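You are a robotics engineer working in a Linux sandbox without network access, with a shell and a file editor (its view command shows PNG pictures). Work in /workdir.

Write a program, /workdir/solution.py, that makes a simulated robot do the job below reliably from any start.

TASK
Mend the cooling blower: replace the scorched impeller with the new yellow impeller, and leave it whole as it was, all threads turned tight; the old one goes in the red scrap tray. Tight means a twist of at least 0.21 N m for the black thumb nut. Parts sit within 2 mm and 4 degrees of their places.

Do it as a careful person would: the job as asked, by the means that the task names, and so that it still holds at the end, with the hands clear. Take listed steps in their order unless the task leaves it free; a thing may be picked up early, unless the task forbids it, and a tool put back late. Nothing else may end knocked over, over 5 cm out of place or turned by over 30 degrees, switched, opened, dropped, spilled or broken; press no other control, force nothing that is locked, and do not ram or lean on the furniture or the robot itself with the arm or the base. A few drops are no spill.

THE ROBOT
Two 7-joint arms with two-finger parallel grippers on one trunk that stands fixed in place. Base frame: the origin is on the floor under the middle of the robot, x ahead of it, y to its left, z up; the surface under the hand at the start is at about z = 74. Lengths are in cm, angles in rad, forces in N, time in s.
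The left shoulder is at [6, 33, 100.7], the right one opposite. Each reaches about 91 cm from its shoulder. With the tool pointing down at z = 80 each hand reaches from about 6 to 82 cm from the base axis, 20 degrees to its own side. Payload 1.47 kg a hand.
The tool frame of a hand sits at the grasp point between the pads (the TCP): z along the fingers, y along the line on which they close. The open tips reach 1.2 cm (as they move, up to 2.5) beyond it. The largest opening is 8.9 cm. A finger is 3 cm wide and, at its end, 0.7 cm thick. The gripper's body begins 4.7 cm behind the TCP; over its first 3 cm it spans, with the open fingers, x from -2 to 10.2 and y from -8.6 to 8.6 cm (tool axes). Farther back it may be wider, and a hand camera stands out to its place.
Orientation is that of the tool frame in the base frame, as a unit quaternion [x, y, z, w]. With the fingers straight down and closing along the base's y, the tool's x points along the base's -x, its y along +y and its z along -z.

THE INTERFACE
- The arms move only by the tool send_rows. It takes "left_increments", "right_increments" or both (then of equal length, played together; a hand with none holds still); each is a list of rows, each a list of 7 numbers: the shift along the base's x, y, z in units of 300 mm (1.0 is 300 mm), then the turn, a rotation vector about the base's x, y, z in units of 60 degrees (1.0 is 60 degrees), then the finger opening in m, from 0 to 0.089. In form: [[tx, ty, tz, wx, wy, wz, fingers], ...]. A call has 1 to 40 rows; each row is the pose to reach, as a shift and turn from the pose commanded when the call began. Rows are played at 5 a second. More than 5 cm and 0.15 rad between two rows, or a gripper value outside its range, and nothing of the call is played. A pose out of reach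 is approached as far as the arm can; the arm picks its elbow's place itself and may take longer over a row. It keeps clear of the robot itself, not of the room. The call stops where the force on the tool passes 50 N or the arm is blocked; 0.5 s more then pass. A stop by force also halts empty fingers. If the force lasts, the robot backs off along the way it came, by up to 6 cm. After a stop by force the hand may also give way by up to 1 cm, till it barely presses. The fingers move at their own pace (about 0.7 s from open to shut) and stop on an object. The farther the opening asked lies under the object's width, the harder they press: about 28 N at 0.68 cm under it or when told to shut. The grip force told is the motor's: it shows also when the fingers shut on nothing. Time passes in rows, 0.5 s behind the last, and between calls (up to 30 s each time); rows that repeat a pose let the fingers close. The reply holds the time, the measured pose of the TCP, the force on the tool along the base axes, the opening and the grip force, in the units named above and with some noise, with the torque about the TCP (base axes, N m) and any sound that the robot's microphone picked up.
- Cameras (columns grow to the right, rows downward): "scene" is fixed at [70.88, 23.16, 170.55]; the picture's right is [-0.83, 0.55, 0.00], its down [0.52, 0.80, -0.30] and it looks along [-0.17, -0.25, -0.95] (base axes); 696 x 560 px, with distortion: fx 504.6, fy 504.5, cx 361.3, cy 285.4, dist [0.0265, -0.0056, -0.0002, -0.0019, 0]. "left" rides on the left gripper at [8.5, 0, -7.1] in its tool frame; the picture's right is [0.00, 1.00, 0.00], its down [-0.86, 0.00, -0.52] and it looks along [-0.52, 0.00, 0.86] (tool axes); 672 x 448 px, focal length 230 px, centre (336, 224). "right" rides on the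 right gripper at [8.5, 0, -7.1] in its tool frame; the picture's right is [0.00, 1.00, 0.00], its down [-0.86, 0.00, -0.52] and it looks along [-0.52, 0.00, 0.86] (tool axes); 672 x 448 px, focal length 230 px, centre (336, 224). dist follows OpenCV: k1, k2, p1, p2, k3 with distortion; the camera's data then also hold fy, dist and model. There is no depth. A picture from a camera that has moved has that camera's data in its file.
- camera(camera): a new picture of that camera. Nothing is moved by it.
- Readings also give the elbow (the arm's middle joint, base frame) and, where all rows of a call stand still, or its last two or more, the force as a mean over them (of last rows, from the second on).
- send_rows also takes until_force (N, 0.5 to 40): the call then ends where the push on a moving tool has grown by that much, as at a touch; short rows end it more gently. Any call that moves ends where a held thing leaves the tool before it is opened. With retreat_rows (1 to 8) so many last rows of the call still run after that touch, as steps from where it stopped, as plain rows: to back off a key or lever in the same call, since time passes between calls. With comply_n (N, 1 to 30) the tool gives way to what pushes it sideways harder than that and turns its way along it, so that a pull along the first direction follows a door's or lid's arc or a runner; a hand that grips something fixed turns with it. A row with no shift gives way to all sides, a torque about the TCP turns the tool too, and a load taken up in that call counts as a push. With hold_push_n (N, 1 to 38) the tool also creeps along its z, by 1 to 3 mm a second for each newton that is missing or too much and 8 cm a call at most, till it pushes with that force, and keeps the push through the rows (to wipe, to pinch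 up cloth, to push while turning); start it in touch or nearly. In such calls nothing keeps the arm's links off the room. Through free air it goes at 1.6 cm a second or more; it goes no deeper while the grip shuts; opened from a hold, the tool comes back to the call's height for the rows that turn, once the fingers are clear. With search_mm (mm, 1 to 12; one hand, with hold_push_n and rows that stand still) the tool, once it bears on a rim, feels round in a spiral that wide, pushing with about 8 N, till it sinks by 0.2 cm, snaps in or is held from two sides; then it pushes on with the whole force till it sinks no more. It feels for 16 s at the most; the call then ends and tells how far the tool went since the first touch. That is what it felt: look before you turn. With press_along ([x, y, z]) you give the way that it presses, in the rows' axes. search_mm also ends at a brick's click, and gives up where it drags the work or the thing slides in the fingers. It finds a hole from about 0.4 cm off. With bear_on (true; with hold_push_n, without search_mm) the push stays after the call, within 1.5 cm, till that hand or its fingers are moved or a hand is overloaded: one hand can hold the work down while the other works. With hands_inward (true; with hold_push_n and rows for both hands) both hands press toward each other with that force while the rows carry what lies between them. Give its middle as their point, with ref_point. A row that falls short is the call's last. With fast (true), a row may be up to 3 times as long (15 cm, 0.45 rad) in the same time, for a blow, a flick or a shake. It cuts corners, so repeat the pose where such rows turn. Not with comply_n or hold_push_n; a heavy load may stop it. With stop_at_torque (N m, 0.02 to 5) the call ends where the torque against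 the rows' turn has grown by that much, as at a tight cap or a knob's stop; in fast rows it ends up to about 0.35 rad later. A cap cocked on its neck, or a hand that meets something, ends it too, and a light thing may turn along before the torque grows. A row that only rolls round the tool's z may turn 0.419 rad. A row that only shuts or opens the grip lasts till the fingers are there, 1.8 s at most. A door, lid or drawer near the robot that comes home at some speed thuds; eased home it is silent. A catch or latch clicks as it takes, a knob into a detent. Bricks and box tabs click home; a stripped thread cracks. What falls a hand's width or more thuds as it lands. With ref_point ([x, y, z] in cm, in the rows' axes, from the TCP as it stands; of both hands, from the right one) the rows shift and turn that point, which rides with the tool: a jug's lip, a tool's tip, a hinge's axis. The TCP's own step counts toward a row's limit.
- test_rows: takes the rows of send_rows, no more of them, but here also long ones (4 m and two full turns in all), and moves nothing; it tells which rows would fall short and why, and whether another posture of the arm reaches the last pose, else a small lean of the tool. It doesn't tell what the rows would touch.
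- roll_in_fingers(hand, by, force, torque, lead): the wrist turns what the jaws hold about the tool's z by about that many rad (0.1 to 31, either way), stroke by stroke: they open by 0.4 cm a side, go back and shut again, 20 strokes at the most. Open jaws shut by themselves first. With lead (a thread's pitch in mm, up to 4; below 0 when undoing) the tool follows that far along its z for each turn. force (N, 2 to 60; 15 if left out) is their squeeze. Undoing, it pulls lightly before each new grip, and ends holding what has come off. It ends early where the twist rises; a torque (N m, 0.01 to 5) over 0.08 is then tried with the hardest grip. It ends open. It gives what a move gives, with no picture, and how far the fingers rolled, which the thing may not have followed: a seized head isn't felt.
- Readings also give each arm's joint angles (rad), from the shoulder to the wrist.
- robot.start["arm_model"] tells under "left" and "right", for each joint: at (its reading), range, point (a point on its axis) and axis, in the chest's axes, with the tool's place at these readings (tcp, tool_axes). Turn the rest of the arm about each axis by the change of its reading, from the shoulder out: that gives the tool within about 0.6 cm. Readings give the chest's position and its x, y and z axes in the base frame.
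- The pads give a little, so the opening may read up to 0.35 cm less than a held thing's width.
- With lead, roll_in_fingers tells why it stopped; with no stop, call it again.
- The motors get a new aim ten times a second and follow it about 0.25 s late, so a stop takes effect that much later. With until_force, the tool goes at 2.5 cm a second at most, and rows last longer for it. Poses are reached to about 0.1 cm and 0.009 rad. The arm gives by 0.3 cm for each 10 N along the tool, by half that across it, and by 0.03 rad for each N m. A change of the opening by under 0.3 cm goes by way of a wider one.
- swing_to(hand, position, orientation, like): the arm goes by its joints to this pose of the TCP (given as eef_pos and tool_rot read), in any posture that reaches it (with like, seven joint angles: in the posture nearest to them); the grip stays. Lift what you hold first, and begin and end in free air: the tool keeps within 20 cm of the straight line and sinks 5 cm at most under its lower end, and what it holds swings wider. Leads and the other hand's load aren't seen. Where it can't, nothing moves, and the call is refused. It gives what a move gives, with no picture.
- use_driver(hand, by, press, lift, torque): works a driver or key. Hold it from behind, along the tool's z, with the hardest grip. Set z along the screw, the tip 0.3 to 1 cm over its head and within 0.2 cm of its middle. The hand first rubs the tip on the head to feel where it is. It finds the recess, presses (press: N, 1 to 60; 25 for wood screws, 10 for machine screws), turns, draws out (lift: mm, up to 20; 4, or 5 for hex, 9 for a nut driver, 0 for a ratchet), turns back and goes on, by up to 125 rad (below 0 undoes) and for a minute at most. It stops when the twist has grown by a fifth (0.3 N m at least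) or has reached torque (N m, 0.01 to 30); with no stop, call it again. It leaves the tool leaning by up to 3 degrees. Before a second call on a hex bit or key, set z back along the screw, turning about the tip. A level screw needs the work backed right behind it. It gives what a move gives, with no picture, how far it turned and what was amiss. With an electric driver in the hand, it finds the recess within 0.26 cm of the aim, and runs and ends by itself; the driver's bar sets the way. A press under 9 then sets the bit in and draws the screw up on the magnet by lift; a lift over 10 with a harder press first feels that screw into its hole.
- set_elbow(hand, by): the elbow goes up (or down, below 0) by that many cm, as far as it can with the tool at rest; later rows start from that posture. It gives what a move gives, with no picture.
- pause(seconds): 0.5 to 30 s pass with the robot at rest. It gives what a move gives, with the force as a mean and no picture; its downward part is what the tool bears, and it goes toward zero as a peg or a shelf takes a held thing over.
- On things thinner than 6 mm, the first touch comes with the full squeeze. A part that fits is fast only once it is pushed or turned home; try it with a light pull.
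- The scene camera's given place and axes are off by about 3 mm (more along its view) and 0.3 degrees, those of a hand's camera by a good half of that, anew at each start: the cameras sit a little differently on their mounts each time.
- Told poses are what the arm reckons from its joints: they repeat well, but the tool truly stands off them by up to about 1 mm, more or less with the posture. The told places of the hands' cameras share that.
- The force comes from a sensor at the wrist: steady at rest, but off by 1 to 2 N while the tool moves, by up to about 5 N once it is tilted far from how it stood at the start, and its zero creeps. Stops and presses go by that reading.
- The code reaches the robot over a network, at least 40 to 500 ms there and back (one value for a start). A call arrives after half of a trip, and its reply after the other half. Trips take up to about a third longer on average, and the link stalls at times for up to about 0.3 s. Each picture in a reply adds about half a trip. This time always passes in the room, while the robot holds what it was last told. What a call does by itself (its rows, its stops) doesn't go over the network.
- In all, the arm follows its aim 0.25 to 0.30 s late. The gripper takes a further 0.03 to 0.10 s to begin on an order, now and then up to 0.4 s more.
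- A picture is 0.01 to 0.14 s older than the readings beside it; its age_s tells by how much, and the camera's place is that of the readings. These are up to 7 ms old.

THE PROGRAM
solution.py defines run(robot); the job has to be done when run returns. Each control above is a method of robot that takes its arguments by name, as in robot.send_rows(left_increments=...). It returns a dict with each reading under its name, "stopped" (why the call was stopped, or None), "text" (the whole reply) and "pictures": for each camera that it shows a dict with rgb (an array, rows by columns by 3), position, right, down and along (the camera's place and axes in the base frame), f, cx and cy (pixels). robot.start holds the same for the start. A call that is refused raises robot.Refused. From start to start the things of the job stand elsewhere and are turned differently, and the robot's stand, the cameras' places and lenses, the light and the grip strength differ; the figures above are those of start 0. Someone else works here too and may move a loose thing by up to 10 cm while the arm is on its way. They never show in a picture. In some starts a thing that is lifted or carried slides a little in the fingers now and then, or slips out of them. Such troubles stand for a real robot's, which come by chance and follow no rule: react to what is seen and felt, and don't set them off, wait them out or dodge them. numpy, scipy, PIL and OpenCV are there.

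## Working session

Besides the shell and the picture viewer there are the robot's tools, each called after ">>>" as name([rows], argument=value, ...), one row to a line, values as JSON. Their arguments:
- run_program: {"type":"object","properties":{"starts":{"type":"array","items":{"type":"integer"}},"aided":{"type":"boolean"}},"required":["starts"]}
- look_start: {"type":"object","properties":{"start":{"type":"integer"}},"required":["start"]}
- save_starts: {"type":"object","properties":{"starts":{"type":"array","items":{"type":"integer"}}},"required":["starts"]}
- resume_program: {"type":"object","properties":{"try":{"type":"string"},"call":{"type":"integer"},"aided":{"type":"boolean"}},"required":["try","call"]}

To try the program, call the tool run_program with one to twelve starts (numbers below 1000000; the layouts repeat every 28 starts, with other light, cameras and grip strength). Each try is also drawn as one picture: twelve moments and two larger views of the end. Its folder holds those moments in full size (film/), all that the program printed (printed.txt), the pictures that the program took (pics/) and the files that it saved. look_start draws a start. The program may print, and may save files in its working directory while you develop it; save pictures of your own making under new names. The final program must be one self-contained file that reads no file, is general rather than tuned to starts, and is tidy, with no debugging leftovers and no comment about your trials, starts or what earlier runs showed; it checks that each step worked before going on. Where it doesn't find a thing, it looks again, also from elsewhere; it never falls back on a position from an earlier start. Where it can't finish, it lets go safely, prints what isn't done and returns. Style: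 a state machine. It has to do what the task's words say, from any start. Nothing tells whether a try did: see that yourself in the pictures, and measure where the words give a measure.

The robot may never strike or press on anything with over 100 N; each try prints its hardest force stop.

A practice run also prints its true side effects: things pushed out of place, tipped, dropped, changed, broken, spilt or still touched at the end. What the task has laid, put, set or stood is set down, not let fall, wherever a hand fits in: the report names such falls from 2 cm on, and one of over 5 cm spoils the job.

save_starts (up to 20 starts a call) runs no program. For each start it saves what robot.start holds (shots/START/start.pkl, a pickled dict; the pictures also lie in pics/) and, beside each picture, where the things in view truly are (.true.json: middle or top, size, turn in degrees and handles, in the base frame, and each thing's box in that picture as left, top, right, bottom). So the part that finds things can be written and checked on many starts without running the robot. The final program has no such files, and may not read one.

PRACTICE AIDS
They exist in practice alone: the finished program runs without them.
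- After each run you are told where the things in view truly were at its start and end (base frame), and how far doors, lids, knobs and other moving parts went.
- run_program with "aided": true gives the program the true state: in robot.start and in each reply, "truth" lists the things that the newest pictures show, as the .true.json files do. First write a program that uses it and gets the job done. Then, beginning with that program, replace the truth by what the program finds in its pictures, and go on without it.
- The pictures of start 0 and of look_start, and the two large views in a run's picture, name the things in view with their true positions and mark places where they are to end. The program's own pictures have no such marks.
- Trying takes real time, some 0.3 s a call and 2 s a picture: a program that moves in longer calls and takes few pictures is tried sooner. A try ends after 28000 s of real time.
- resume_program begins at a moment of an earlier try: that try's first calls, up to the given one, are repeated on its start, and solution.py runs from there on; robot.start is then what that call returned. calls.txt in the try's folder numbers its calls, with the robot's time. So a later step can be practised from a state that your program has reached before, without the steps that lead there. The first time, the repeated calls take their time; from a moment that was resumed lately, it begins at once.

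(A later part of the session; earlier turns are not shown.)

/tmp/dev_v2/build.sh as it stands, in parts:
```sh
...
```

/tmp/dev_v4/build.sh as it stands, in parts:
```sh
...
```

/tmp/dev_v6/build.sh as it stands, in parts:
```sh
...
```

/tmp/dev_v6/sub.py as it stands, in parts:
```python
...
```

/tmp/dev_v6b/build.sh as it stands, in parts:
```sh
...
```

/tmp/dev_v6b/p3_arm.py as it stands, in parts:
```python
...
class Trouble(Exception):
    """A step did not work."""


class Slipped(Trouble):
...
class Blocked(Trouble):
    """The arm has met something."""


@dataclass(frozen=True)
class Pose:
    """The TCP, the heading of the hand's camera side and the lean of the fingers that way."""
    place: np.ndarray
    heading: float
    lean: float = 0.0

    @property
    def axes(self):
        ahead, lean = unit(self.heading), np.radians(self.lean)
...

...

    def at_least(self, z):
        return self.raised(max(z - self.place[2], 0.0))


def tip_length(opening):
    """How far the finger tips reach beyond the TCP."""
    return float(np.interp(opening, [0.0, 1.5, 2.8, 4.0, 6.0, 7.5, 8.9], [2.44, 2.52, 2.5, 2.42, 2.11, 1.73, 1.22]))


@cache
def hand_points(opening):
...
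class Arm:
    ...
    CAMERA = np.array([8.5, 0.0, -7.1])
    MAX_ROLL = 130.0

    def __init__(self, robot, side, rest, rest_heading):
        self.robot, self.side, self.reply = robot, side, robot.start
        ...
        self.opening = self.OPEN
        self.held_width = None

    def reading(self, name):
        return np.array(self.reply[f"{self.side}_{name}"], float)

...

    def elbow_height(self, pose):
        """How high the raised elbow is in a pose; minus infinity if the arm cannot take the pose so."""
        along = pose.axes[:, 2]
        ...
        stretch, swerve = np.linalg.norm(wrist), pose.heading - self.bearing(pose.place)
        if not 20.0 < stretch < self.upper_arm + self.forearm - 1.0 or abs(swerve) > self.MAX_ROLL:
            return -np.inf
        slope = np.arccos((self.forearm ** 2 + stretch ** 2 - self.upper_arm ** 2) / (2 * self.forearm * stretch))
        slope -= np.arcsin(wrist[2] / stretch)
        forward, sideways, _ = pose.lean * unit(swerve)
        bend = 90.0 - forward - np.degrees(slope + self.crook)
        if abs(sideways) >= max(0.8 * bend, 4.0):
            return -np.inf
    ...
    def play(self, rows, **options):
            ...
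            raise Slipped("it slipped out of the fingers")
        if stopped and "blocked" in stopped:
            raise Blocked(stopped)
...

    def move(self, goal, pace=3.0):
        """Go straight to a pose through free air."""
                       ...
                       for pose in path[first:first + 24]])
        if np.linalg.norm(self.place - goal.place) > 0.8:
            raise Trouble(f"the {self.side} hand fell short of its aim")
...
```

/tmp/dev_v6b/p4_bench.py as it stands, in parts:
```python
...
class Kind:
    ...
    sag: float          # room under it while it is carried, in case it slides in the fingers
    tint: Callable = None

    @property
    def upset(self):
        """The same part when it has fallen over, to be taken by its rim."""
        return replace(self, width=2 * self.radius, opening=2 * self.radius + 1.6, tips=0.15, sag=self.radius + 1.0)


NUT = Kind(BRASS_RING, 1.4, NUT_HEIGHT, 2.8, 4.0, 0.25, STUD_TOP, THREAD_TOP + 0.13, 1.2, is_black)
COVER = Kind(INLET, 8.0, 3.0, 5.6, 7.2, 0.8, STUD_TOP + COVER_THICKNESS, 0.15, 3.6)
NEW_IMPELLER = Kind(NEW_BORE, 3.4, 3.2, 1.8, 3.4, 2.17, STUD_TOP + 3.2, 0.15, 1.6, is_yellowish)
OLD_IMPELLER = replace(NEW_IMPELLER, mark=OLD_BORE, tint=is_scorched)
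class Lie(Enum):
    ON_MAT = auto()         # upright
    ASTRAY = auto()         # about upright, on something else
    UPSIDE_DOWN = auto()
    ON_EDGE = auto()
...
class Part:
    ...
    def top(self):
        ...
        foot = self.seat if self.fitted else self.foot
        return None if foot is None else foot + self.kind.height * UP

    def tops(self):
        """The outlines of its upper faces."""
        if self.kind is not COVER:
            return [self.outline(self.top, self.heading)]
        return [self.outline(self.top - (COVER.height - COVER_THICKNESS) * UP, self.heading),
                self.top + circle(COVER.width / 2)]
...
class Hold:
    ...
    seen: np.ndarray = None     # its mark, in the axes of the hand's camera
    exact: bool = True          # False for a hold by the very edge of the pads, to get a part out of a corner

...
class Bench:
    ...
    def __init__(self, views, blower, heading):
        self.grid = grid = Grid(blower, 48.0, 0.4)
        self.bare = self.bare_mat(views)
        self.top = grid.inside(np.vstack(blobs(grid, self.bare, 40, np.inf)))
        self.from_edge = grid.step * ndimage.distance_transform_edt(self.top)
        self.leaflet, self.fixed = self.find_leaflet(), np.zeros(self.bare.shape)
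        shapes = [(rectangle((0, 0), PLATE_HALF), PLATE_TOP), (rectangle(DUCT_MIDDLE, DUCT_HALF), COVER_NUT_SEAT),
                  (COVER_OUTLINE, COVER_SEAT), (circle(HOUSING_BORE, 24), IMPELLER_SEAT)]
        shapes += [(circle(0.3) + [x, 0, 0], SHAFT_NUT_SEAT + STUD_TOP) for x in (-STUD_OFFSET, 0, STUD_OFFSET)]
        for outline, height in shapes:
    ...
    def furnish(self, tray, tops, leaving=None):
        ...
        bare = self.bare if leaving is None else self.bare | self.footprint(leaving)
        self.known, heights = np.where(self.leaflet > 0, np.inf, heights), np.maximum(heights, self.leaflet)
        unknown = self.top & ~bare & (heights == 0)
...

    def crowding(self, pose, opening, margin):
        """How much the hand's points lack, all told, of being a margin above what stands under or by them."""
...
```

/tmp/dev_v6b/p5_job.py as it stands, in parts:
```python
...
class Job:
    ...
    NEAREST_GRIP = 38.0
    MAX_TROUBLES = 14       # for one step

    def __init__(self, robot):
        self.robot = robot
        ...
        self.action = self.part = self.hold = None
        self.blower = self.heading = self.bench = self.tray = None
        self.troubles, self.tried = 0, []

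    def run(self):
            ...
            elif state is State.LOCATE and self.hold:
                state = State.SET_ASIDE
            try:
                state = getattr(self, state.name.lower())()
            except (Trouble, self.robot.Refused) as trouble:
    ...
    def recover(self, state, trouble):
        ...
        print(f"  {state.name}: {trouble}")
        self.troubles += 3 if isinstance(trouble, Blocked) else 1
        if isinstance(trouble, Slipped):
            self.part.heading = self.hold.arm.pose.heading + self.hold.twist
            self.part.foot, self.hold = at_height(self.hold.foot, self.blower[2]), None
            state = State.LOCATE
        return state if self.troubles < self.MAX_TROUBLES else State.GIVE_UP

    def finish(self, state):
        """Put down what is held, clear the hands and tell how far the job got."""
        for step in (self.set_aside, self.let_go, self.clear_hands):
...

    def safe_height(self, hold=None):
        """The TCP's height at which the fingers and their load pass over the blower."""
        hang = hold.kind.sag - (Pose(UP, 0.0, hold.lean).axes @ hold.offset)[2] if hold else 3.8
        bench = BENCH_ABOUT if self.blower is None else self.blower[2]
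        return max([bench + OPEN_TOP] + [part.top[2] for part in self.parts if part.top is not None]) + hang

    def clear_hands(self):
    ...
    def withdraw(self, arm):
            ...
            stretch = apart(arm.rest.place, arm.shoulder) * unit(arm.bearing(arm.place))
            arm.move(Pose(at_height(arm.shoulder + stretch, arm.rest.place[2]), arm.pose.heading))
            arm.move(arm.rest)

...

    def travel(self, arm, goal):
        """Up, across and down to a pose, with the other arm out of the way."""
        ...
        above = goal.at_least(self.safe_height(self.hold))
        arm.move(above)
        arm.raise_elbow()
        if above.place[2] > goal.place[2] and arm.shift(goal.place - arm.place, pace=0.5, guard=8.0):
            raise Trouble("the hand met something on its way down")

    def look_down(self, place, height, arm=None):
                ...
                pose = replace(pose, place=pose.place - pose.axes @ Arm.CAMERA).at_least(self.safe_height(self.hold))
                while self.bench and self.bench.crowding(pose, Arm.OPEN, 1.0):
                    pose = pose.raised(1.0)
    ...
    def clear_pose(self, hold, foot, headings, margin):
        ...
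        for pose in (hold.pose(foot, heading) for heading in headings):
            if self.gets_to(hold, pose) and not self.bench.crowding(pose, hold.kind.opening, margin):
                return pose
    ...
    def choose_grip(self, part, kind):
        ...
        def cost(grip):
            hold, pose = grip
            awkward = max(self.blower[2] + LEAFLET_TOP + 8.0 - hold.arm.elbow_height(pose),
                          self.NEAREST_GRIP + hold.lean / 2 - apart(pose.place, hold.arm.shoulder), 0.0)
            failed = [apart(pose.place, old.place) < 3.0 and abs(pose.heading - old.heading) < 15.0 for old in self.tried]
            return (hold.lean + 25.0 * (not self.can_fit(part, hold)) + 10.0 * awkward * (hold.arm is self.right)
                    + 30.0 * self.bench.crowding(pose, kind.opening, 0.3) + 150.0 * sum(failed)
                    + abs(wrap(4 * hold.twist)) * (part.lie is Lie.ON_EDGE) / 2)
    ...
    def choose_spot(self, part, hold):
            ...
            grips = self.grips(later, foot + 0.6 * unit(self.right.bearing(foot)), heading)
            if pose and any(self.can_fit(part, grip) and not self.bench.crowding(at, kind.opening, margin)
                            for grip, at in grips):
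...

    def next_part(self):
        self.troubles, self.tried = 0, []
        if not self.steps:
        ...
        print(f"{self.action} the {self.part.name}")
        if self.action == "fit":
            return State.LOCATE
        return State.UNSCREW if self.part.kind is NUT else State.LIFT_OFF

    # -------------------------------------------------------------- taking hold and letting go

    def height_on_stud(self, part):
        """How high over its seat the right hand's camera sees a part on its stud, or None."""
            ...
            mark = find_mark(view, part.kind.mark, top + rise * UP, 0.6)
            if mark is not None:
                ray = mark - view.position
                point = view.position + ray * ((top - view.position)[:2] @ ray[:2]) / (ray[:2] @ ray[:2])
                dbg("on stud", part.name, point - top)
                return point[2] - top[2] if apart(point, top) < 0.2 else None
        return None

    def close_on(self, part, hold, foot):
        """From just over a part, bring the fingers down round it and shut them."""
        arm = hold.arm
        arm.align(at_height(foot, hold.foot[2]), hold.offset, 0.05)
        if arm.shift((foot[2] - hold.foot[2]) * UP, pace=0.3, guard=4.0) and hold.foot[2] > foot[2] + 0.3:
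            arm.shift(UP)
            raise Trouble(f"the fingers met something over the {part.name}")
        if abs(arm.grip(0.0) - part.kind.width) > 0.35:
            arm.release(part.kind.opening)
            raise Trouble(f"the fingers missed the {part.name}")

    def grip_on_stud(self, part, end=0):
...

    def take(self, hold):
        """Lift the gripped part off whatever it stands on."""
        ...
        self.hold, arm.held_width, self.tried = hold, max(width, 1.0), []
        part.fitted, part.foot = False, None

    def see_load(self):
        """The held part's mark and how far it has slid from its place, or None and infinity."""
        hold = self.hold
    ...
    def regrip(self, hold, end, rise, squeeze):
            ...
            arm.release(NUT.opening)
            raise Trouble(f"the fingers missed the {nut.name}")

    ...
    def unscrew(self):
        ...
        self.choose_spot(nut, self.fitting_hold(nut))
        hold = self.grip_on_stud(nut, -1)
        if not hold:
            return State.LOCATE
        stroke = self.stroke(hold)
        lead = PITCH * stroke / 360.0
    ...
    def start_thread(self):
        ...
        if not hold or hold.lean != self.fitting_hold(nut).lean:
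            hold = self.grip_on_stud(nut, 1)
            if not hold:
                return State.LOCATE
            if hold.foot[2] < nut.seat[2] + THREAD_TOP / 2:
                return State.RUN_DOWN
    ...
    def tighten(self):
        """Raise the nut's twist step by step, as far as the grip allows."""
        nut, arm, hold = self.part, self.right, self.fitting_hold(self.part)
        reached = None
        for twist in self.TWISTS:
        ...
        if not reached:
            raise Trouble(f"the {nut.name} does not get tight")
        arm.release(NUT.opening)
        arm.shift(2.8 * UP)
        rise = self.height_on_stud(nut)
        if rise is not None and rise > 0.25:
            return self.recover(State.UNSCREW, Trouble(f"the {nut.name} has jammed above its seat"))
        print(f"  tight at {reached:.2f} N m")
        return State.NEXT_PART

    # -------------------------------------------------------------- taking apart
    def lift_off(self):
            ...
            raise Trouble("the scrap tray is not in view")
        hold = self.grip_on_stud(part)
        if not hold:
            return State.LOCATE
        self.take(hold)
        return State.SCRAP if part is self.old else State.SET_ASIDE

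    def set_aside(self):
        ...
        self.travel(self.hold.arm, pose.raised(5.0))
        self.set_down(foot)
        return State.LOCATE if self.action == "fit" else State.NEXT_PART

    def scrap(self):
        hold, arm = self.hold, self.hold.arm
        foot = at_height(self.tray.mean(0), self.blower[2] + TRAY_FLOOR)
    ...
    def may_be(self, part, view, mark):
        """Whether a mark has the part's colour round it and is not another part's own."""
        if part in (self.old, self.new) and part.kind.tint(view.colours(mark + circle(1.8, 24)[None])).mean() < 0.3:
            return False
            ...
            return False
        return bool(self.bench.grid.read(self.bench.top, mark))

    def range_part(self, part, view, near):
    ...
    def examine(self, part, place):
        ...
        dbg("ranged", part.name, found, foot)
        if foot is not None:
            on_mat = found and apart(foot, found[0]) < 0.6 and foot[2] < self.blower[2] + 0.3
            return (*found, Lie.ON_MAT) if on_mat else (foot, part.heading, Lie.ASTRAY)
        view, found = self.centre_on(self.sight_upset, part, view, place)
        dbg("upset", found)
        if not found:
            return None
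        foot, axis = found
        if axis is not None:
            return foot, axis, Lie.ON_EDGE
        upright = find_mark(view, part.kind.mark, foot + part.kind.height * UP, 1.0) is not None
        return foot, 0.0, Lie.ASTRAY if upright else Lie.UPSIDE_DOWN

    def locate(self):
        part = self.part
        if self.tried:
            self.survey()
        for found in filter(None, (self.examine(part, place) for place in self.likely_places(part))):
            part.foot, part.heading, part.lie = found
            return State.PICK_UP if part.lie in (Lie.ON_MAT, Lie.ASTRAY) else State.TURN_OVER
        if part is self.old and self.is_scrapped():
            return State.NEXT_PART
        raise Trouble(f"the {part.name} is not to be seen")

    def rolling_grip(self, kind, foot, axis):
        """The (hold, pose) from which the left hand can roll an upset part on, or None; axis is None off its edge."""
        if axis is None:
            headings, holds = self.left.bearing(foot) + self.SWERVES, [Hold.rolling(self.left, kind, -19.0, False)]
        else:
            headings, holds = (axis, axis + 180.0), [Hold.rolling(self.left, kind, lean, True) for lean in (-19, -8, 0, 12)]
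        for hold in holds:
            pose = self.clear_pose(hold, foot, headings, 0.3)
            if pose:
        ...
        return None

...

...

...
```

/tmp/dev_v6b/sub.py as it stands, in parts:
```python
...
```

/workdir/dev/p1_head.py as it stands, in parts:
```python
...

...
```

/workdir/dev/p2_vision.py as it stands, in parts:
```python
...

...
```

```bash
cd /workdir; cat > /tmp/v7.py <<'EOF'
import sys; sys.path.insert(0,'/workdir/dev')
from sub import sub
sub('H','''from scipy.optimize import least_squares
''','''from scipy.optimize import least_squares
from scipy.spatial import KDTree
''')
# vision
sub('V','''def find_cover(view, near, within):''','''def shows_blades(view, top):
    """Whether an impeller's twelve blades show round the top of its hub."""
    rings = top - 1.2 * UP + np.array([circle(radius, 96) for radius in (2.1, 2.35, 2.6)])
    ripple = np.abs(np.fft.rfft(np.log(brightness(view.colours(rings)) + 12))).mean(0) / 48
    return ripple[10:15].max() > 0.035


def find_cover(view, near, within):''')
sub('V','''    circle = unit(np.arange(0.0, 360.0, 5.0))[:, :2]
    corners = np.vstack([5.2 * circle, 1.2 * circle + [STUD_OFFSET, 0], 1.2 * circle - [STUD_OFFSET, 0],
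                         [[-5.1, -5.2]]])
''','''    ring = circle(1.0, 72)[:, :2]
    corners = np.vstack([5.2 * ring, 1.2 * ring + [STUD_OFFSET, 0], 1.2 * ring - [STUD_OFFSET, 0], [[-5.1, -5.2]]])
''')
# arm
sub('A','''    """A step did not work."""

''','''    """A step did not work; a weightier trouble is tried again less often."""
    weight = 1


class Missed(Trouble):
    """The fingers did not find a part as it should be."""

''')
sub('A','''    """The arm has met something."""
''','''    """The arm has met something."""
    weight = 3


class Lost(Trouble):
    """A part is not found anywhere."""
    weight = 4
''')
sub('A','''        return self.raised(max(z - self.place[2], 0.0))
''','''        return self.raised(max(z - self.place[2], 0.0))

    def path_to(self, goal):
        """Poses a row apart along the straight way to a goal."""
        shift, turn, tilt = goal.place - self.place, goal.heading - self.heading, goal.lean - self.lean
        count = int(max(np.linalg.norm(shift) / 3.0, np.hypot(turn, tilt) / 7.0)) + 1
        return [Pose(self.place + share * shift, self.heading + share * turn, self.lean + share * tilt)
                for share in np.arange(1, count + 1) / count]
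''')
sub('A','''        self.held_width = None

    def reading''','''        self.held_width = None
        self.wary = False       # whether it feels its way through free air

    def reading''')
sub('A','''    def elbow_height(self, pose):
        """How high the raised elbow is in a pose; minus infinity if the arm cannot take the pose so."""''','''    def limb(self, pose):
        """Points from the wrist to the raised elbow in a pose; None if the arm cannot take the pose so."""''')
sub('A','''abs(swerve) > self.MAX_ROLL:
            return -np.inf''','''abs(swerve) > self.MAX_ROLL:
            return None''')
sub('A','''            return -np.inf
        return self.shoulder[2] + wrist[2] + self.forearm * np.sin(slope)

    def reaches(self, pose):
        return self.elbow_height(pose) > -np.inf
''','''            return None
        elbow = wrist + self.forearm * (np.sin(slope) * UP - np.cos(slope) * unit(heading_of(wrist)))
        return self.shoulder + np.linspace(wrist, elbow, 5)

    def reaches(self, pose):
        return self.limb(pose) is not None
''')
sub('A','''        if stopped and "blocked" in stopped:''','''        if stopped and ("blocked" in stopped or "limit" in stopped):''')
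a=open('/workdir/dev/p3_arm.py').read()
old=a[a.index('    def move(self, goal, pace=3.0):'):a.index('        if np.linalg.norm(self.place - goal.place) > 0.8:')]
sub('A',old,'''    def move(self, goal):
        """Go straight to a pose through free air."""
        self.raise_elbow()
        path = self.pose.path_to(goal)
        for first in range(0, len(path), 24):
            place, axes = self.place, self.axes
            if self.play([self.row(pose.place - place, Rotation.from_matrix(pose.axes @ axes.T).as_rotvec())
                          for pose in path[first:first + 24]], until_force=12.0 if self.wary else None):
                self.shift(2.0 * UP)
                raise Blocked(f"the {self.side} hand met something on its way")
''')
# bench
sub('B','''    tint: Callable = None

    @property
    def upset(self):
        """The same part when it has fallen over, to be taken by its rim."""
        return replace(self, width=2 * self.radius, opening=2 * self.radius + 1.6, tips=0.15, sag=self.radius + 1.0)
''','''    tint: Callable = None
    bladed: bool = False

    def upset(self, on_edge):
        """The same part when it has fallen over, to be taken by its rim."""
        width = 2 * self.radius
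        return replace(self, width=width, opening=width + 1.6, tips=width - 2.4 if on_edge else 0.15,
                       sag=self.radius + 1.0)
''')
sub('B','''0.15, 1.6, is_yellowish)''','''0.15, 1.6, is_yellowish, bladed=True)''')
sub('B','''    ON_MAT = auto()         # upright
''','''    ON_MAT = auto()         # upright
    ON_STUD = auto()
''')
sub('B','''        self.bare = self.bare_mat(views)
        self.top = grid.inside(np.vstack(blobs(grid, self.bare, 40, np.inf)))
''','''        self.bare = self.bare_mat(views)
        patches = blobs(grid, self.bare, 40, np.inf)
        if not patches:
            raise Trouble("the mat is not in view")
        self.top = grid.inside(np.vstack(patches))
''')
sub('B','''np.zeros(self.bare.shape)
        shapes''','''np.zeros(self.bare.shape)
        self.leaflet_face = KDTree((grid.points + self.leaflet[..., None] * UP)[self.leaflet > 0])
        self.own_ground = self.bare.copy()      # what is not taken up by things of other jobs
        shapes''')
sub('B','''        self.known, heights = np.where''','''        self.own_ground |= ndimage.binary_dilation(bare | (heights > 0), iterations=2)
        self.known, heights = np.where''')
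a=open('/workdir/dev/p4_bench.py').read()
sub('B',a[a.index('    def crowding('):],'''    def may_hold(self, view, point):
        """Whether what a view shows at a point can be a part of this job and not a drawing on the leaflet."""
        line = np.linspace(point, view.position, 100)
        hidden = self.grid.middle[2] + self.grid.read(self.leaflet, line) > line[:, 2] + 1.0
        return bool(self.grid.read(self.own_ground, point)) and not hidden.any()

    def crowding(self, arm, pose, opening, margin):
        """How much the hand lacks, all told, of a margin over what stands by it, and the forearm over the leaflet."""
        points, limb = pose.place + hand_points(opening) @ pose.axes.T, arm.limb(pose)
        under = self.grid.read(self.heights, points)
        lack = np.clip(self.grid.middle[2] + under + margin - points[:, 2:], 0.0, 2.0) * (under > 0)
        gap = np.inf if limb is None else self.leaflet_face.query(limb, distance_upper_bound=15.0)[0].min()
        return float(lack.sum(0) @ [1.0, 0.3] + 2.0 * max(Arm.GIRTH + margin - gap, 0.0))
''')
sub('A','''    MAX_ROLL = 130.0
''','''    MAX_ROLL = 130.0
    GIRTH = 8.7     # room that the forearm and its joints need round their line
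''')
# job
sub('J','''                state = State.SET_ASIDE
            try:''','''                state = State.SET_ASIDE
            self.left.wary = self.right.wary = self.troubles > 0
            try:''')
sub('J','''        self.troubles += 3 if isinstance(trouble, Blocked) else 1
''','''        self.troubles += getattr(trouble, "weight", 1)
''')
sub('J','''            state = State.LOCATE
        return state if''','''            state = State.LOCATE
        elif isinstance(trouble, Missed) and self.part and self.part.fitted:
            self.part.foot, self.part.fitted = at_height(self.part.seat, self.blower[2]), False
            state = State.LOCATE
        return state if''')
sub('J','''            arm.move(Pose(at_height(arm.shoulder + stretch, arm.rest.place[2]), arm.pose.heading))
''','''            self.cross(arm, Pose(at_height(arm.shoulder + stretch, arm.rest.place[2]), arm.pose.heading))
''')
sub('J','''    def travel(self, arm, goal):''','''    def cross(self, arm, goal):
        """Go across to a pose, higher up if something stands in the way."""
        def is_clear(z):
            path = [start.at_least(z)] + start.at_least(z).path_to(goal.at_least(z))
            crowding = [self.bench.crowding(arm, pose, Arm.OPEN, margin) for pose in path]
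            return max(crowding) <= max(crowding[0], crowding[-1])

        start = arm.pose
        z = low = min(start.place[2], goal.place[2])
        margin = self.hang(self.hold) - 2.0 if self.hold and self.hold.arm is arm else 1.0
        while self.bench and not is_clear(z):
            z += 2.0
        dbg("cross", z - low) if z > low else None
        for pose in [start.at_least(z), goal.at_least(z), goal] if z > low else [goal]:
            arm.move(pose)

    def travel(self, arm, goal):''')
sub('J','''        arm.move(above)
''','''        self.cross(arm, above)
''')
sub('J','''raise Trouble("the hand met something on its way down")''','''raise Missed("the hand met something on its way down")''')
sub('J','''    def safe_height(self, hold=None):
        """The TCP's height at which the fingers and their load pass over the blower."""
        hang = hold.kind.sag - (Pose(UP, 0.0, hold.lean).axes @ hold.offset)[2] if hold else 3.8
        bench = BENCH_ABOUT if self.blower is None else self.blower[2]
        return max([bench + OPEN_TOP] + [part.top[2] for part in self.parts if part.top is not None]) + hang
''','''    @staticmethod
    def hang(hold):
        """The room that the fingers and their load need under the TCP."""
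        return hold.kind.sag - (Pose(UP, 0.0, hold.lean).axes @ hold.offset)[2] if hold else 3.8

    def safe_height(self, hold=None):
        """The TCP's height at which the fingers and their load pass over the blower."""
        bench = BENCH_ABOUT if self.blower is None else self.blower[2]
        return max([bench + OPEN_TOP] + [part.top[2] for part in self.others(None)]) + self.hang(hold)
''')
sub('J','self.bench.crowding(pose, Arm.OPEN, 1.0)','self.bench.crowding(arm, pose, Arm.OPEN, 1.0)')
sub('J','self.bench.crowding(pose, hold.kind.opening, margin)','self.bench.crowding(hold.arm, pose, hold.kind.opening, margin)')
sub('J','self.bench.crowding(pose, kind.opening, 0.3)','self.bench.crowding(hold.arm, pose, kind.opening, 0.3)')
sub('J','self.bench.crowding(at, kind.opening, margin)','self.bench.crowding(grip.arm, at, kind.opening, margin)')
sub('J','hold.arm.elbow_height(pose),\n','hold.arm.limb(pose)[-1, 2],\n')
sub('J','part.heading, arm.elbow_height(pose))','part.heading, arm.limb(pose)[-1, 2])')
a=open('/workdir/dev/p5_job.py').read()
sub('J',a[a.index('    def height_on_stud('):a.index('    def take(')],'''    def hover(self, part, end=0):
        """Bring the open right hand over a part's stud; gives its hold there."""
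        kind, hold = part.kind, self.fitting_hold(part)
        self.right.release(kind.opening)
        over = part.seat + (kind.height - kind.tips + 1.9) * UP
        self.travel(self.right, hold.pose(over, self.seat_heading(part, hold, end)))
        return hold

    def height_on_stud(self, part, hold):
        """How high over its seat the tips of the hovering fingers feel a part, or None."""
        arm, kind, over = hold.arm, part.kind, at_height(part.seat, hold.foot[2])
        arm.align(over, hold.offset, 0.05)
        longer = tip_length(arm.grip(kind.width - 0.6)) - tip_length(kind.width)
        touched = arm.shift(-2.5 * UP, pace=0.09, guard=3.0)
        rise = hold.foot[2] + kind.tips - longer - kind.height - part.seat[2]
        dbg("on stud", part.name, touched, rise)
        arm.shift(over - hold.foot)
        arm.grip(kind.opening)
        return rise if touched else None

    def close_on(self, part, hold, foot, slack=0.3):
        """From just over a part, bring the fingers down round it, short by slack at the most, and shut them."""
        arm = hold.arm
        arm.align(at_height(foot, hold.foot[2]), hold.offset, 0.05)
        if arm.shift((foot[2] - hold.foot[2]) * UP, pace=0.3, guard=4.0) and hold.foot[2] > foot[2] + slack:
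            arm.shift(UP)
            raise Missed(f"the fingers met something over the {part.name}")
        if abs(arm.grip(0.0) - part.kind.width) > 0.35:
            arm.release(part.kind.opening)
            raise Missed(f"the fingers missed the {part.name}")

    def grip_on_stud(self, part, end=0, rise=0.0):
        """Take hold of a part that is rise over its seat; after a trouble, feel first how high it is."""
        hold = self.hover(part, end)
        if self.troubles:
            rise = self.height_on_stud(part, hold)
        if rise is None:
            raise Missed(f"the {part.name} is not on its stud")
        self.close_on(part, hold, part.seat + (rise if rise > 0.15 else 0.0) * UP)
        return hold

''')
sub('J','''            raise Trouble(f"the fingers missed the {nut.name}")''','''            raise Missed(f"the fingers missed the {nut.name}")''')
sub('J','''        hold = self.grip_on_stud(nut, -1)
        if not hold:
            return State.LOCATE
''','''        hold = self.grip_on_stud(nut, -1)
''')
sub('J','''            hold = self.grip_on_stud(nut, 1)
            if not hold:
                return State.LOCATE
''','''            hold = self.grip_on_stud(nut, 1, hold.foot[2] - nut.seat[2] if hold else 0.0)
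''')
sub('J','''        nut, arm, hold = self.part, self.right, self.fitting_hold(self.part)
        reached = None''','''        hold, reached = self.fitting_hold(self.part), None''')
sub('J','''            raise Trouble(f"the {nut.name} does not get tight")
        arm.release(NUT.opening)
        arm.shift(2.8 * UP)
        rise = self.height_on_stud(nut)
        if rise is not None and rise > 0.25:
            return self.recover(State.UNSCREW, Trouble(f"the {nut.name} has jammed above its seat"))
        print(f"  tight at {reached:.2f} N m")
        return State.NEXT_PART
''','''            raise Trouble(f"the {self.part.name} does not get tight")
        print(f"  tight at {reached:.2f} N m")
        return State.CHECK_SEAT
''')
sub('J','''        hold = self.grip_on_stud(part)
        if not hold:
            return State.LOCATE
        self.take(hold)
''','''        self.take(self.grip_on_stud(part))
''')
sub('J','''        if self.action == "fit":
            return State.LOCATE
        return State.UNSCREW if self.part.kind is NUT else State.LIFT_OFF
''','''        return State.LOCATE if self.action == "fit" else self.taking_off()

    def taking_off(self):
        """The state that takes the part off its stud."""
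        return State.UNSCREW if self.part.kind is NUT else State.LIFT_OFF

    def fastening(self):
        """The state that follows once the part is on its stud."""
        return State.START_THREAD if self.part.kind is NUT else State.CHECK_SEAT
''')
sub('J','''        if part in (self.old, self.new) and part.kind.tint(''','''        if part.kind.bladed and part.kind.tint(''')
sub('J','''        return bool(self.bench.grid.read(self.bench.top, mark))
''','''        return self.bench.may_hold(view, mark)
''')
a=open('/workdir/dev/p5_job.py').read()
sub('J',a[a.index('        if foot is not None:\n            on_mat = found'):a.index('    def rolling_grip(')],'''        if foot is not None:
            if part.kind.bladed and not shows_blades(view, foot + part.kind.height * UP):
                return foot, 0.0, Lie.UPSIDE_DOWN
            if found and apart(foot, found[0]) < 0.6 and foot[2] < self.blower[2] + 0.15:
                return (*found, Lie.ON_MAT)
            return foot, found[1] if found else part.heading, Lie.ASTRAY
        view, found = self.centre_on(self.sight_upset, part, view, place)
        dbg("upset", found)
        if not found:
            return self.feel_for(part) if apart(place, part.seat) < STUD_OFFSET + 1.0 else None
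        foot, axis = found
        if axis is not None:
            return foot, axis, Lie.ON_EDGE
        top = foot + part.kind.height * UP
        upright = shows_blades(view, top) if part.kind.bladed else find_mark(view, NUT.mark, top, 1.0) is not None
        return foot, 0.0, Lie.ASTRAY if upright else Lie.UPSIDE_DOWN

    def feel_for(self, part):
        """Feel for a part on its stud, where its mark may not show; gives what examine gives."""
        rise = self.height_on_stud(part, self.hover(part))
        return None if rise is None else (part.seat + rise * UP, part.heading, Lie.ASTRAY)

    def locate(self):
        part = self.part
        if self.tried:
            self.survey()
        for found in filter(None, (self.examine(part, place) for place in self.likely_places(part))):
            part.foot, part.heading, part.lie = found
            if part.kind is not COVER and part.is_on_stud(part.foot, 0.3):
                part.fitted, part.foot = True, None
                return self.fastening() if self.action == "fit" else self.taking_off()
            return State.PICK_UP if part.lie in (Lie.ON_MAT, Lie.ASTRAY) else State.TURN_OVER
        if part is self.old and self.is_scrapped():
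            return State.NEXT_PART
        raise Lost(f"the {part.name} is not to be seen")

''')
sub('B','''    ON_STUD = auto()
''','')
sub('B','''    @property
    def top(self):''','''    def is_on_stud(self, foot, slack=0.0):
        return foot[2] - self.seat[2] < self.kind.engaged + slack and apart(foot, self.seat) < 0.35 + slack

    @property
    def top(self):''')
sub('J','''        part, kind, on_edge = self.part, self.part.kind.upset, self.part.lie is Lie.ON_EDGE
''','''        part, on_edge = self.part, self.part.lie is Lie.ON_EDGE
        kind = part.kind.upset(on_edge)
''')
sub('J','''        if mark is None:
            raise Trouble(f"the {part.name} is no longer where it was seen")
        part.foot = mark - kind.height * UP
        self.close_on(part, hold, part.foot)
        view = arm.look()
        mark = find_mark(view, kind.mark, part.foot + kind.height * UP, 0.8)
        hold = replace(hold, twist=part.heading - arm.pose.heading)
        if mark is not None:
            dbg("held", (mark - kind.height * UP - arm.place) @ arm.axes - hold.offset)
            hold = replace(hold, offset=(mark - kind.height * UP - arm.place) @ arm.axes,
                           seen=view.axes @ (mark - view.position))
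        if on_mat:
            self.bench.bare |= self.bench.footprint(part.outline(part.foot, part.heading))
        self.take(hold)
        if self.action == "fit" and on_mat and mark is not None and self.can_fit(part, hold):
            return State.FIT
''','''        if mark is not None:
            part.foot = mark - kind.height * UP
        elif on_mat and not any(apart(pose.place, old.place) < 1.0 for old in self.tried[:-1]):
            raise Trouble(f"the {part.name} is no longer where it was seen")
        self.close_on(part, hold, part.foot, kind.height - kind.tips - 0.3)
        view = arm.look()
        mark = find_mark(view, kind.mark, part.top, 0.8)
        exact = hold.exact and on_mat and mark is not None and hold.foot[2] < part.foot[2] + 0.3
        top = part.top if mark is None else mark
        dbg("held", exact, (top - kind.height * UP - arm.place) @ arm.axes - hold.offset)
        hold = replace(hold, offset=(top - kind.height * UP - arm.place) @ arm.axes, exact=exact,
                       twist=part.heading - arm.pose.heading, seen=view.axes @ (top - view.position))
        if on_mat:
            self.bench.bare |= self.bench.footprint(part.outline(part.foot, part.heading))
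        self.take(hold)
        if self.action == "fit" and self.can_fit(part, hold):
            return State.FIT
''')
sub('B','''# False for a hold by the very edge of the pads, to get a part out of a corner''','''# False for a hold that only serves to move the part to a better place''')
sub('J','''        if hold.foot[2] - part.seat[2] > kind.engaged or apart(hold.foot, part.seat) > 0.35:''','''        if not part.is_on_stud(hold.foot):''')
a=open('/workdir/dev/p5_job.py').read()
sub('J',a[a.index('        if kind is NUT:\n            return State.START_THREAD'):a.index('    def inspect(')],'''        if kind is not NUT:
            self.hold, part.fitted, part.heading = None, True, self.heading
            arm.release(kind.opening)
        return self.fastening()

    def check_seat(self):
        part = self.part
        rise = self.height_on_stud(part, self.hover(part))
        if rise is None or rise > 0.2:
            return self.recover(self.taking_off(), Trouble(f"the {part.name} does not sit home"))
        return State.NEXT_PART

''')
EOF
python3 /tmp/v7.py && dev/build.sh debug && grep -h "ranged" runs/02*/printed.txt runs/014*/printed.txt | grep -vE "None$" | grep -oE '[0-9.]+ ?\]$' | tr -d ' ]' | sort -n | awk '$1<75' | tr '\n' ' '
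```

```text
1672 solution.py
73.511 73.641 73.717 73.732 73.755 73.757 73.766 73.773 73.786 73.787 73.802 73.81 73.81 73.81 73.812 73.812 73.824 73.827 73.835 73.84 73.848 73.852 73.867 73.88 73.883 73.896 73.897 73.906 73.908 73.911 73.913 73.926 73.931 73.932 73.948 73.948 73.95 73.953 73.956 73.96 73.963 73.986 73.997 73.998 74.005 74.009 74.017 74.034 74.036 74.042 74.061 74.094 74.099 74.105 74.113 74.113 74.115 74.12 74.132 74.149 74.176 74.293 74.307 74.308 74.318 74.338 74.354 74.374 74.38 74.415 74.445 74.505 74.508 74.521 74.526 74.537 74.537 74.556 74.584 74.605 74.614 74.62 74.628 74.65 74.794 
```

```bash
cd /workdir; cat > /tmp/v7b.py <<'EOF'
import sys; sys.path.insert(0,'/workdir/dev')
from sub import sub
a=open('/workdir/dev/p5_job.py').read()
sub('J',a[a.index('    def cross('):a.index('    def travel(')],'''    def cross(self, arm, goal):
        """Go across to a pose, higher up if something stands in the way."""
        def hindrance(z):
            path = [start.at_least(z)] + start.at_least(z).path_to(goal.at_least(z))
            crowding = [self.bench.crowding(arm, pose, Arm.OPEN, 1.0) for pose in path]
            return max(crowding) - max(crowding[0], crowding[-1])

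        start = arm.pose
        low = min(start.place[2], goal.place[2])
        if self.bench and hindrance(low) > 0.5:
            z = min((z for z in np.arange(low, low + LEAFLET_TOP, 2.0)
                     if arm.reaches(start.at_least(z)) and arm.reaches(goal.at_least(z))), key=hindrance, default=low)
            dbg("cross", hindrance(low), z - low, hindrance(z))
            arm.move(start.at_least(z))
            arm.move(goal.at_least(z))
        arm.move(goal)

''')
sub('J','foot[2] < self.blower[2] + 0.15:','foot[2] < self.blower[2] + 0.25:')
sub('J','apart(pose.place, old.place) < 1.0 for old in self.tried[:-1]','apart(pose.place, old.place) < 3.0 for old in self.tried[:-1]')
sub('J','''        self.blower = self.heading = self.bench = self.tray = None
        self.troubles, self.tried = 0, []''','''        self.blower = self.heading = self.bench = self.tray = None
        self.troubles, self.lifts, self.tried = 0, 0, []''')
sub('J','''    def next_part(self):
        self.troubles, self.tried = 0, []''','''    def next_part(self):
        self.troubles, self.lifts, self.tried = 0, 0, []''')
sub('J','''        part.fitted, part.foot = False, None

    def see_load''','''        part.fitted, part.foot = False, None
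        self.lifts += 1

    def see_load''')
sub('J','''    MAX_TROUBLES = 14       # for one step
''','''    MAX_TROUBLES = 14       # for one step
    MAX_LIFTS = 12
''')
sub('J','''        self.set_down(foot)
        return State.LOCATE if self.action == "fit" else State.NEXT_PART
''','''        self.set_down(foot)
        if self.action == "remove":
            return State.NEXT_PART
        return State.LOCATE if self.lifts < self.MAX_LIFTS else State.GIVE_UP
''')
EOF
python3 /tmp/v7b.py && dev/build.sh debug
sed -i 's/j.bench.crowding(pose,p.kind.opening,1.0):.1f}/j.bench.crowding(h.arm,pose,p.kind.opening,1.0):.1f}\/{j.bench.leaflet_face.query(h.arm.limb(pose))[0].min():.0f}/' /tmp/t5.py; python3 /tmp/t5.py 2>&1 | sed -E 's/ t[0-9]+ e[0-9]+//g; s/\. +/,/g; s/\[ +/[/g; s/\.\]/]/g' | cut -c1-200
```

```text
1677 solution.py
0 [62,-3] [-15,-11] [11,-10] [-5,14] [5,-12] | r30/0/0.0/20 r0/-32/0.0/15 r0/49/0.0/26 r0/0/0.0/15 r0/-32/0.0/17 1.0
1 [62,-3] [-18,14] [-24,14] [-5,14] [10,-10] | r26/0/0.0/13 r0/48/0.0/10 r0/49/0.0/18 r0/0/0.0/23 r0/0/0.0/23 1.3
2 [66,-13] [-16,-11] [-18,14] [-5,14] [-22,-10] | r15/-0/0.0/24 r0/0/0.0/20 r0/58/0.0/33 r0/0/0.0/37 r0/0/0.0/19 1.1
3 [62,-3] [-15,-12] [-7,14] [9,-14] [-10,-17] | r9/0/0.0/23 r0/0/0.0/17 r0/76/0.0/18 r0/0/0.0/32 r0/-32/0.0/22 1.2
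4 [56,-3] [-9,13] [2,15] [15,-10] [-14,-10] | r15/-0/0.0/15 r0/-48/0.0/15 r0/88/0.0/13 r0/0/0.0/20 r0/0/0.0/24 1.1
5 [62,-13] [-15,-11] [5,14] [13,-12] [-11,14] | r0/0/0.0/33 r0/0/0.0/35 r0/83/0.0/17 r0/0/0.0/30 r0/-32/0.0/19 1.2
6 [62,-3] [-18,14] [11,-10] [-5,14] [6,-10] | r22/0/0.2/12 r0/-48/0.0/12 r0/49/0.0/18 r0/0/0.0/10 r0/0/0.0/23 1.1
7 [56,-8] [-15,-10] [12,-10] [6,14] [-9,13] | r6/0/0.0/20 r0/0/0.0/33 r0/55/0.0/29 r0/0/0.0/18 r0/-48/0.0/19 1.2
8 [62,-8] [-18,9] [10,-10] [-7,14] [-23,13] | r12/0/0.0/12 r0/0/0.0/25 r0/51/0.0/23 r0/32/0.0/12 r0/0/0.0/23 1.2
9 [62,-3] [-18,14] [10,-10] [-5,14] [-24,14] | r18/0/0.0/12 r0/0/0.0/25 r0/49/0.0/20 r0/16/0.1/11 r0/0/0.0/24 1.2
10 [62,-3] [-18,14] [-24,14] [-5,14] [-13,-10] | l26/0/0.0/35 ->[14,-3] r0/96/0.0/13 r0/49/0.0/21 r0/0/0.0/27 r0/0/0.0/26 1.4
11 [56,-13] [-13,-15] [17,-6] [9,-14] [12,10] | r0/0/0.0/36 r0/0/0.0/31 r0/84/0.0/20 r0/0/0.0/25 r0/0/0.0/19 1.3
12 011_start12 no IndexError('list index out of range')
13 [66,-8] [-26,3] [-26,9] [-17,15] [-6,18] | r0/0/0.0/16 r0/-16/0.0/16 r0/47/0.0/21 r6/0/0.0/18 r0/0/0.0/16 1.2
14 [56,-8] [-15,-10] [16,-6] [9,-14] [-9,13] | r30/0/0.0/22 r0/0/0.0/32 r0/79/0.0/18 r0/0/0.0/20 r0/-48/0.0/19 1.2
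15 [62,-8] [-18,8] [12,-10] [-7,14] [6,-13] | r18/0/0.0/21 r0/0/0.0/15 r0/51/0.0/27 r0/0/0.0/16 r0/0/0.0/28 0.9
16 [62,-8] [-18,14] [12,-10] [-5,14] [6,-12] | r12/0/0.0/13 r0/-16/0.0/13 r0/52/0.0/21 r0/0/0.0/12 r0/0/0.0/24 1.0
17 [56,-3] [-9,13] [2,15] [12,-13] [-14,-12] | r9/0/0.0/18 r0/-32/0.0/15 r0/75/0.0/15 r0/0/0.0/22 r0/0/0.0/26 1.1
18 [62,-8] [-15,-10] [12,-10] [-5,14] [6,-11] | r22/0/0.0/25 r0/-32/0.0/16 r0/52/0.0/32 r0/0/0.0/17 r0/-32/0.0/20 1.0
19 [62,-3] [-13,-10] [11,-10] [-5,14] [5,-12] | r18/0/0.0/14 r0/-32/0.0/13 r0/49/0.0/20 r0/0/0.0/11 r0/-48/0.0/14 1.0
20 [62,-8] [-15,-10] [1,15] [12,-13] [-9,13] | r6/0/0.0/21 r0/0/0.0/27 r0/80/0.0/15 r0/0/0.0/24 r0/-32/0.0/16 1.0
21 [66,-13] [-9,13] [8,-11] [-14,-14] [-1,15] | r15/0/0.0/36 r0/0/0.0/38 r0/83/0.0/22 r0/0/0.0/18 r0/0/0.0/41 0.9
22 [62,-3] [-15,-12] [-9,13] [9,-14] [-2,15] | r34/0/0.0/16 r0/0/0.0/25 r0/76/0.0/17 r0/0/0.0/27 r0/-32/0.0/18 1.0
23 [56,-8] [-9,13] [17,-8] [6,14] [-15,14] | r0/0/0.0/17 r0/0/0.0/25 r0/55/0.0/19 r0/0/0.0/12 r0/0/0.0/24 1.2
24 [56,-13] [-9,13] [17,-2] [8,14] [14,6] | r22/0/0.0/22 r0/0/0.0/21 r0/60/0.0/26 r0/0/0.0/17 r0/0/0.0/30 1.0
25 [62,-8] [-14,-10] [12,-10] [-5,14] [-18,14] | l38/0/0.0/38 ->[11,11] r0/0/0.0/30 r0/52/0.0/27 r0/0/0.0/15 r0/-48/0.0/16 1.0
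26 [62,-13] [-15,-11] [6,11] [-5,14] [-18,14] | r15/0/0.0/18 r0/0/0.0/36 r0/56/0.0/33 r0/0/0.0/28 r0/-32/0.0/18 1.0
27 [66,-3] [-13,-11] [10,-11] [-15,15] [4,-14] | r6/0/0.0/18 r0/0/0.0/12 r0/45/0.0/21 r12/-0/0.0/11 r0/-32/0.0/13 1.0
```

```bash
cd /workdir; dev/build.sh debug dev/x_slip.py; python3 -m pyflakes solution.py 2>&1 | head
```

```text
1706 solution.py
python3.13: No module named pyflakes
```

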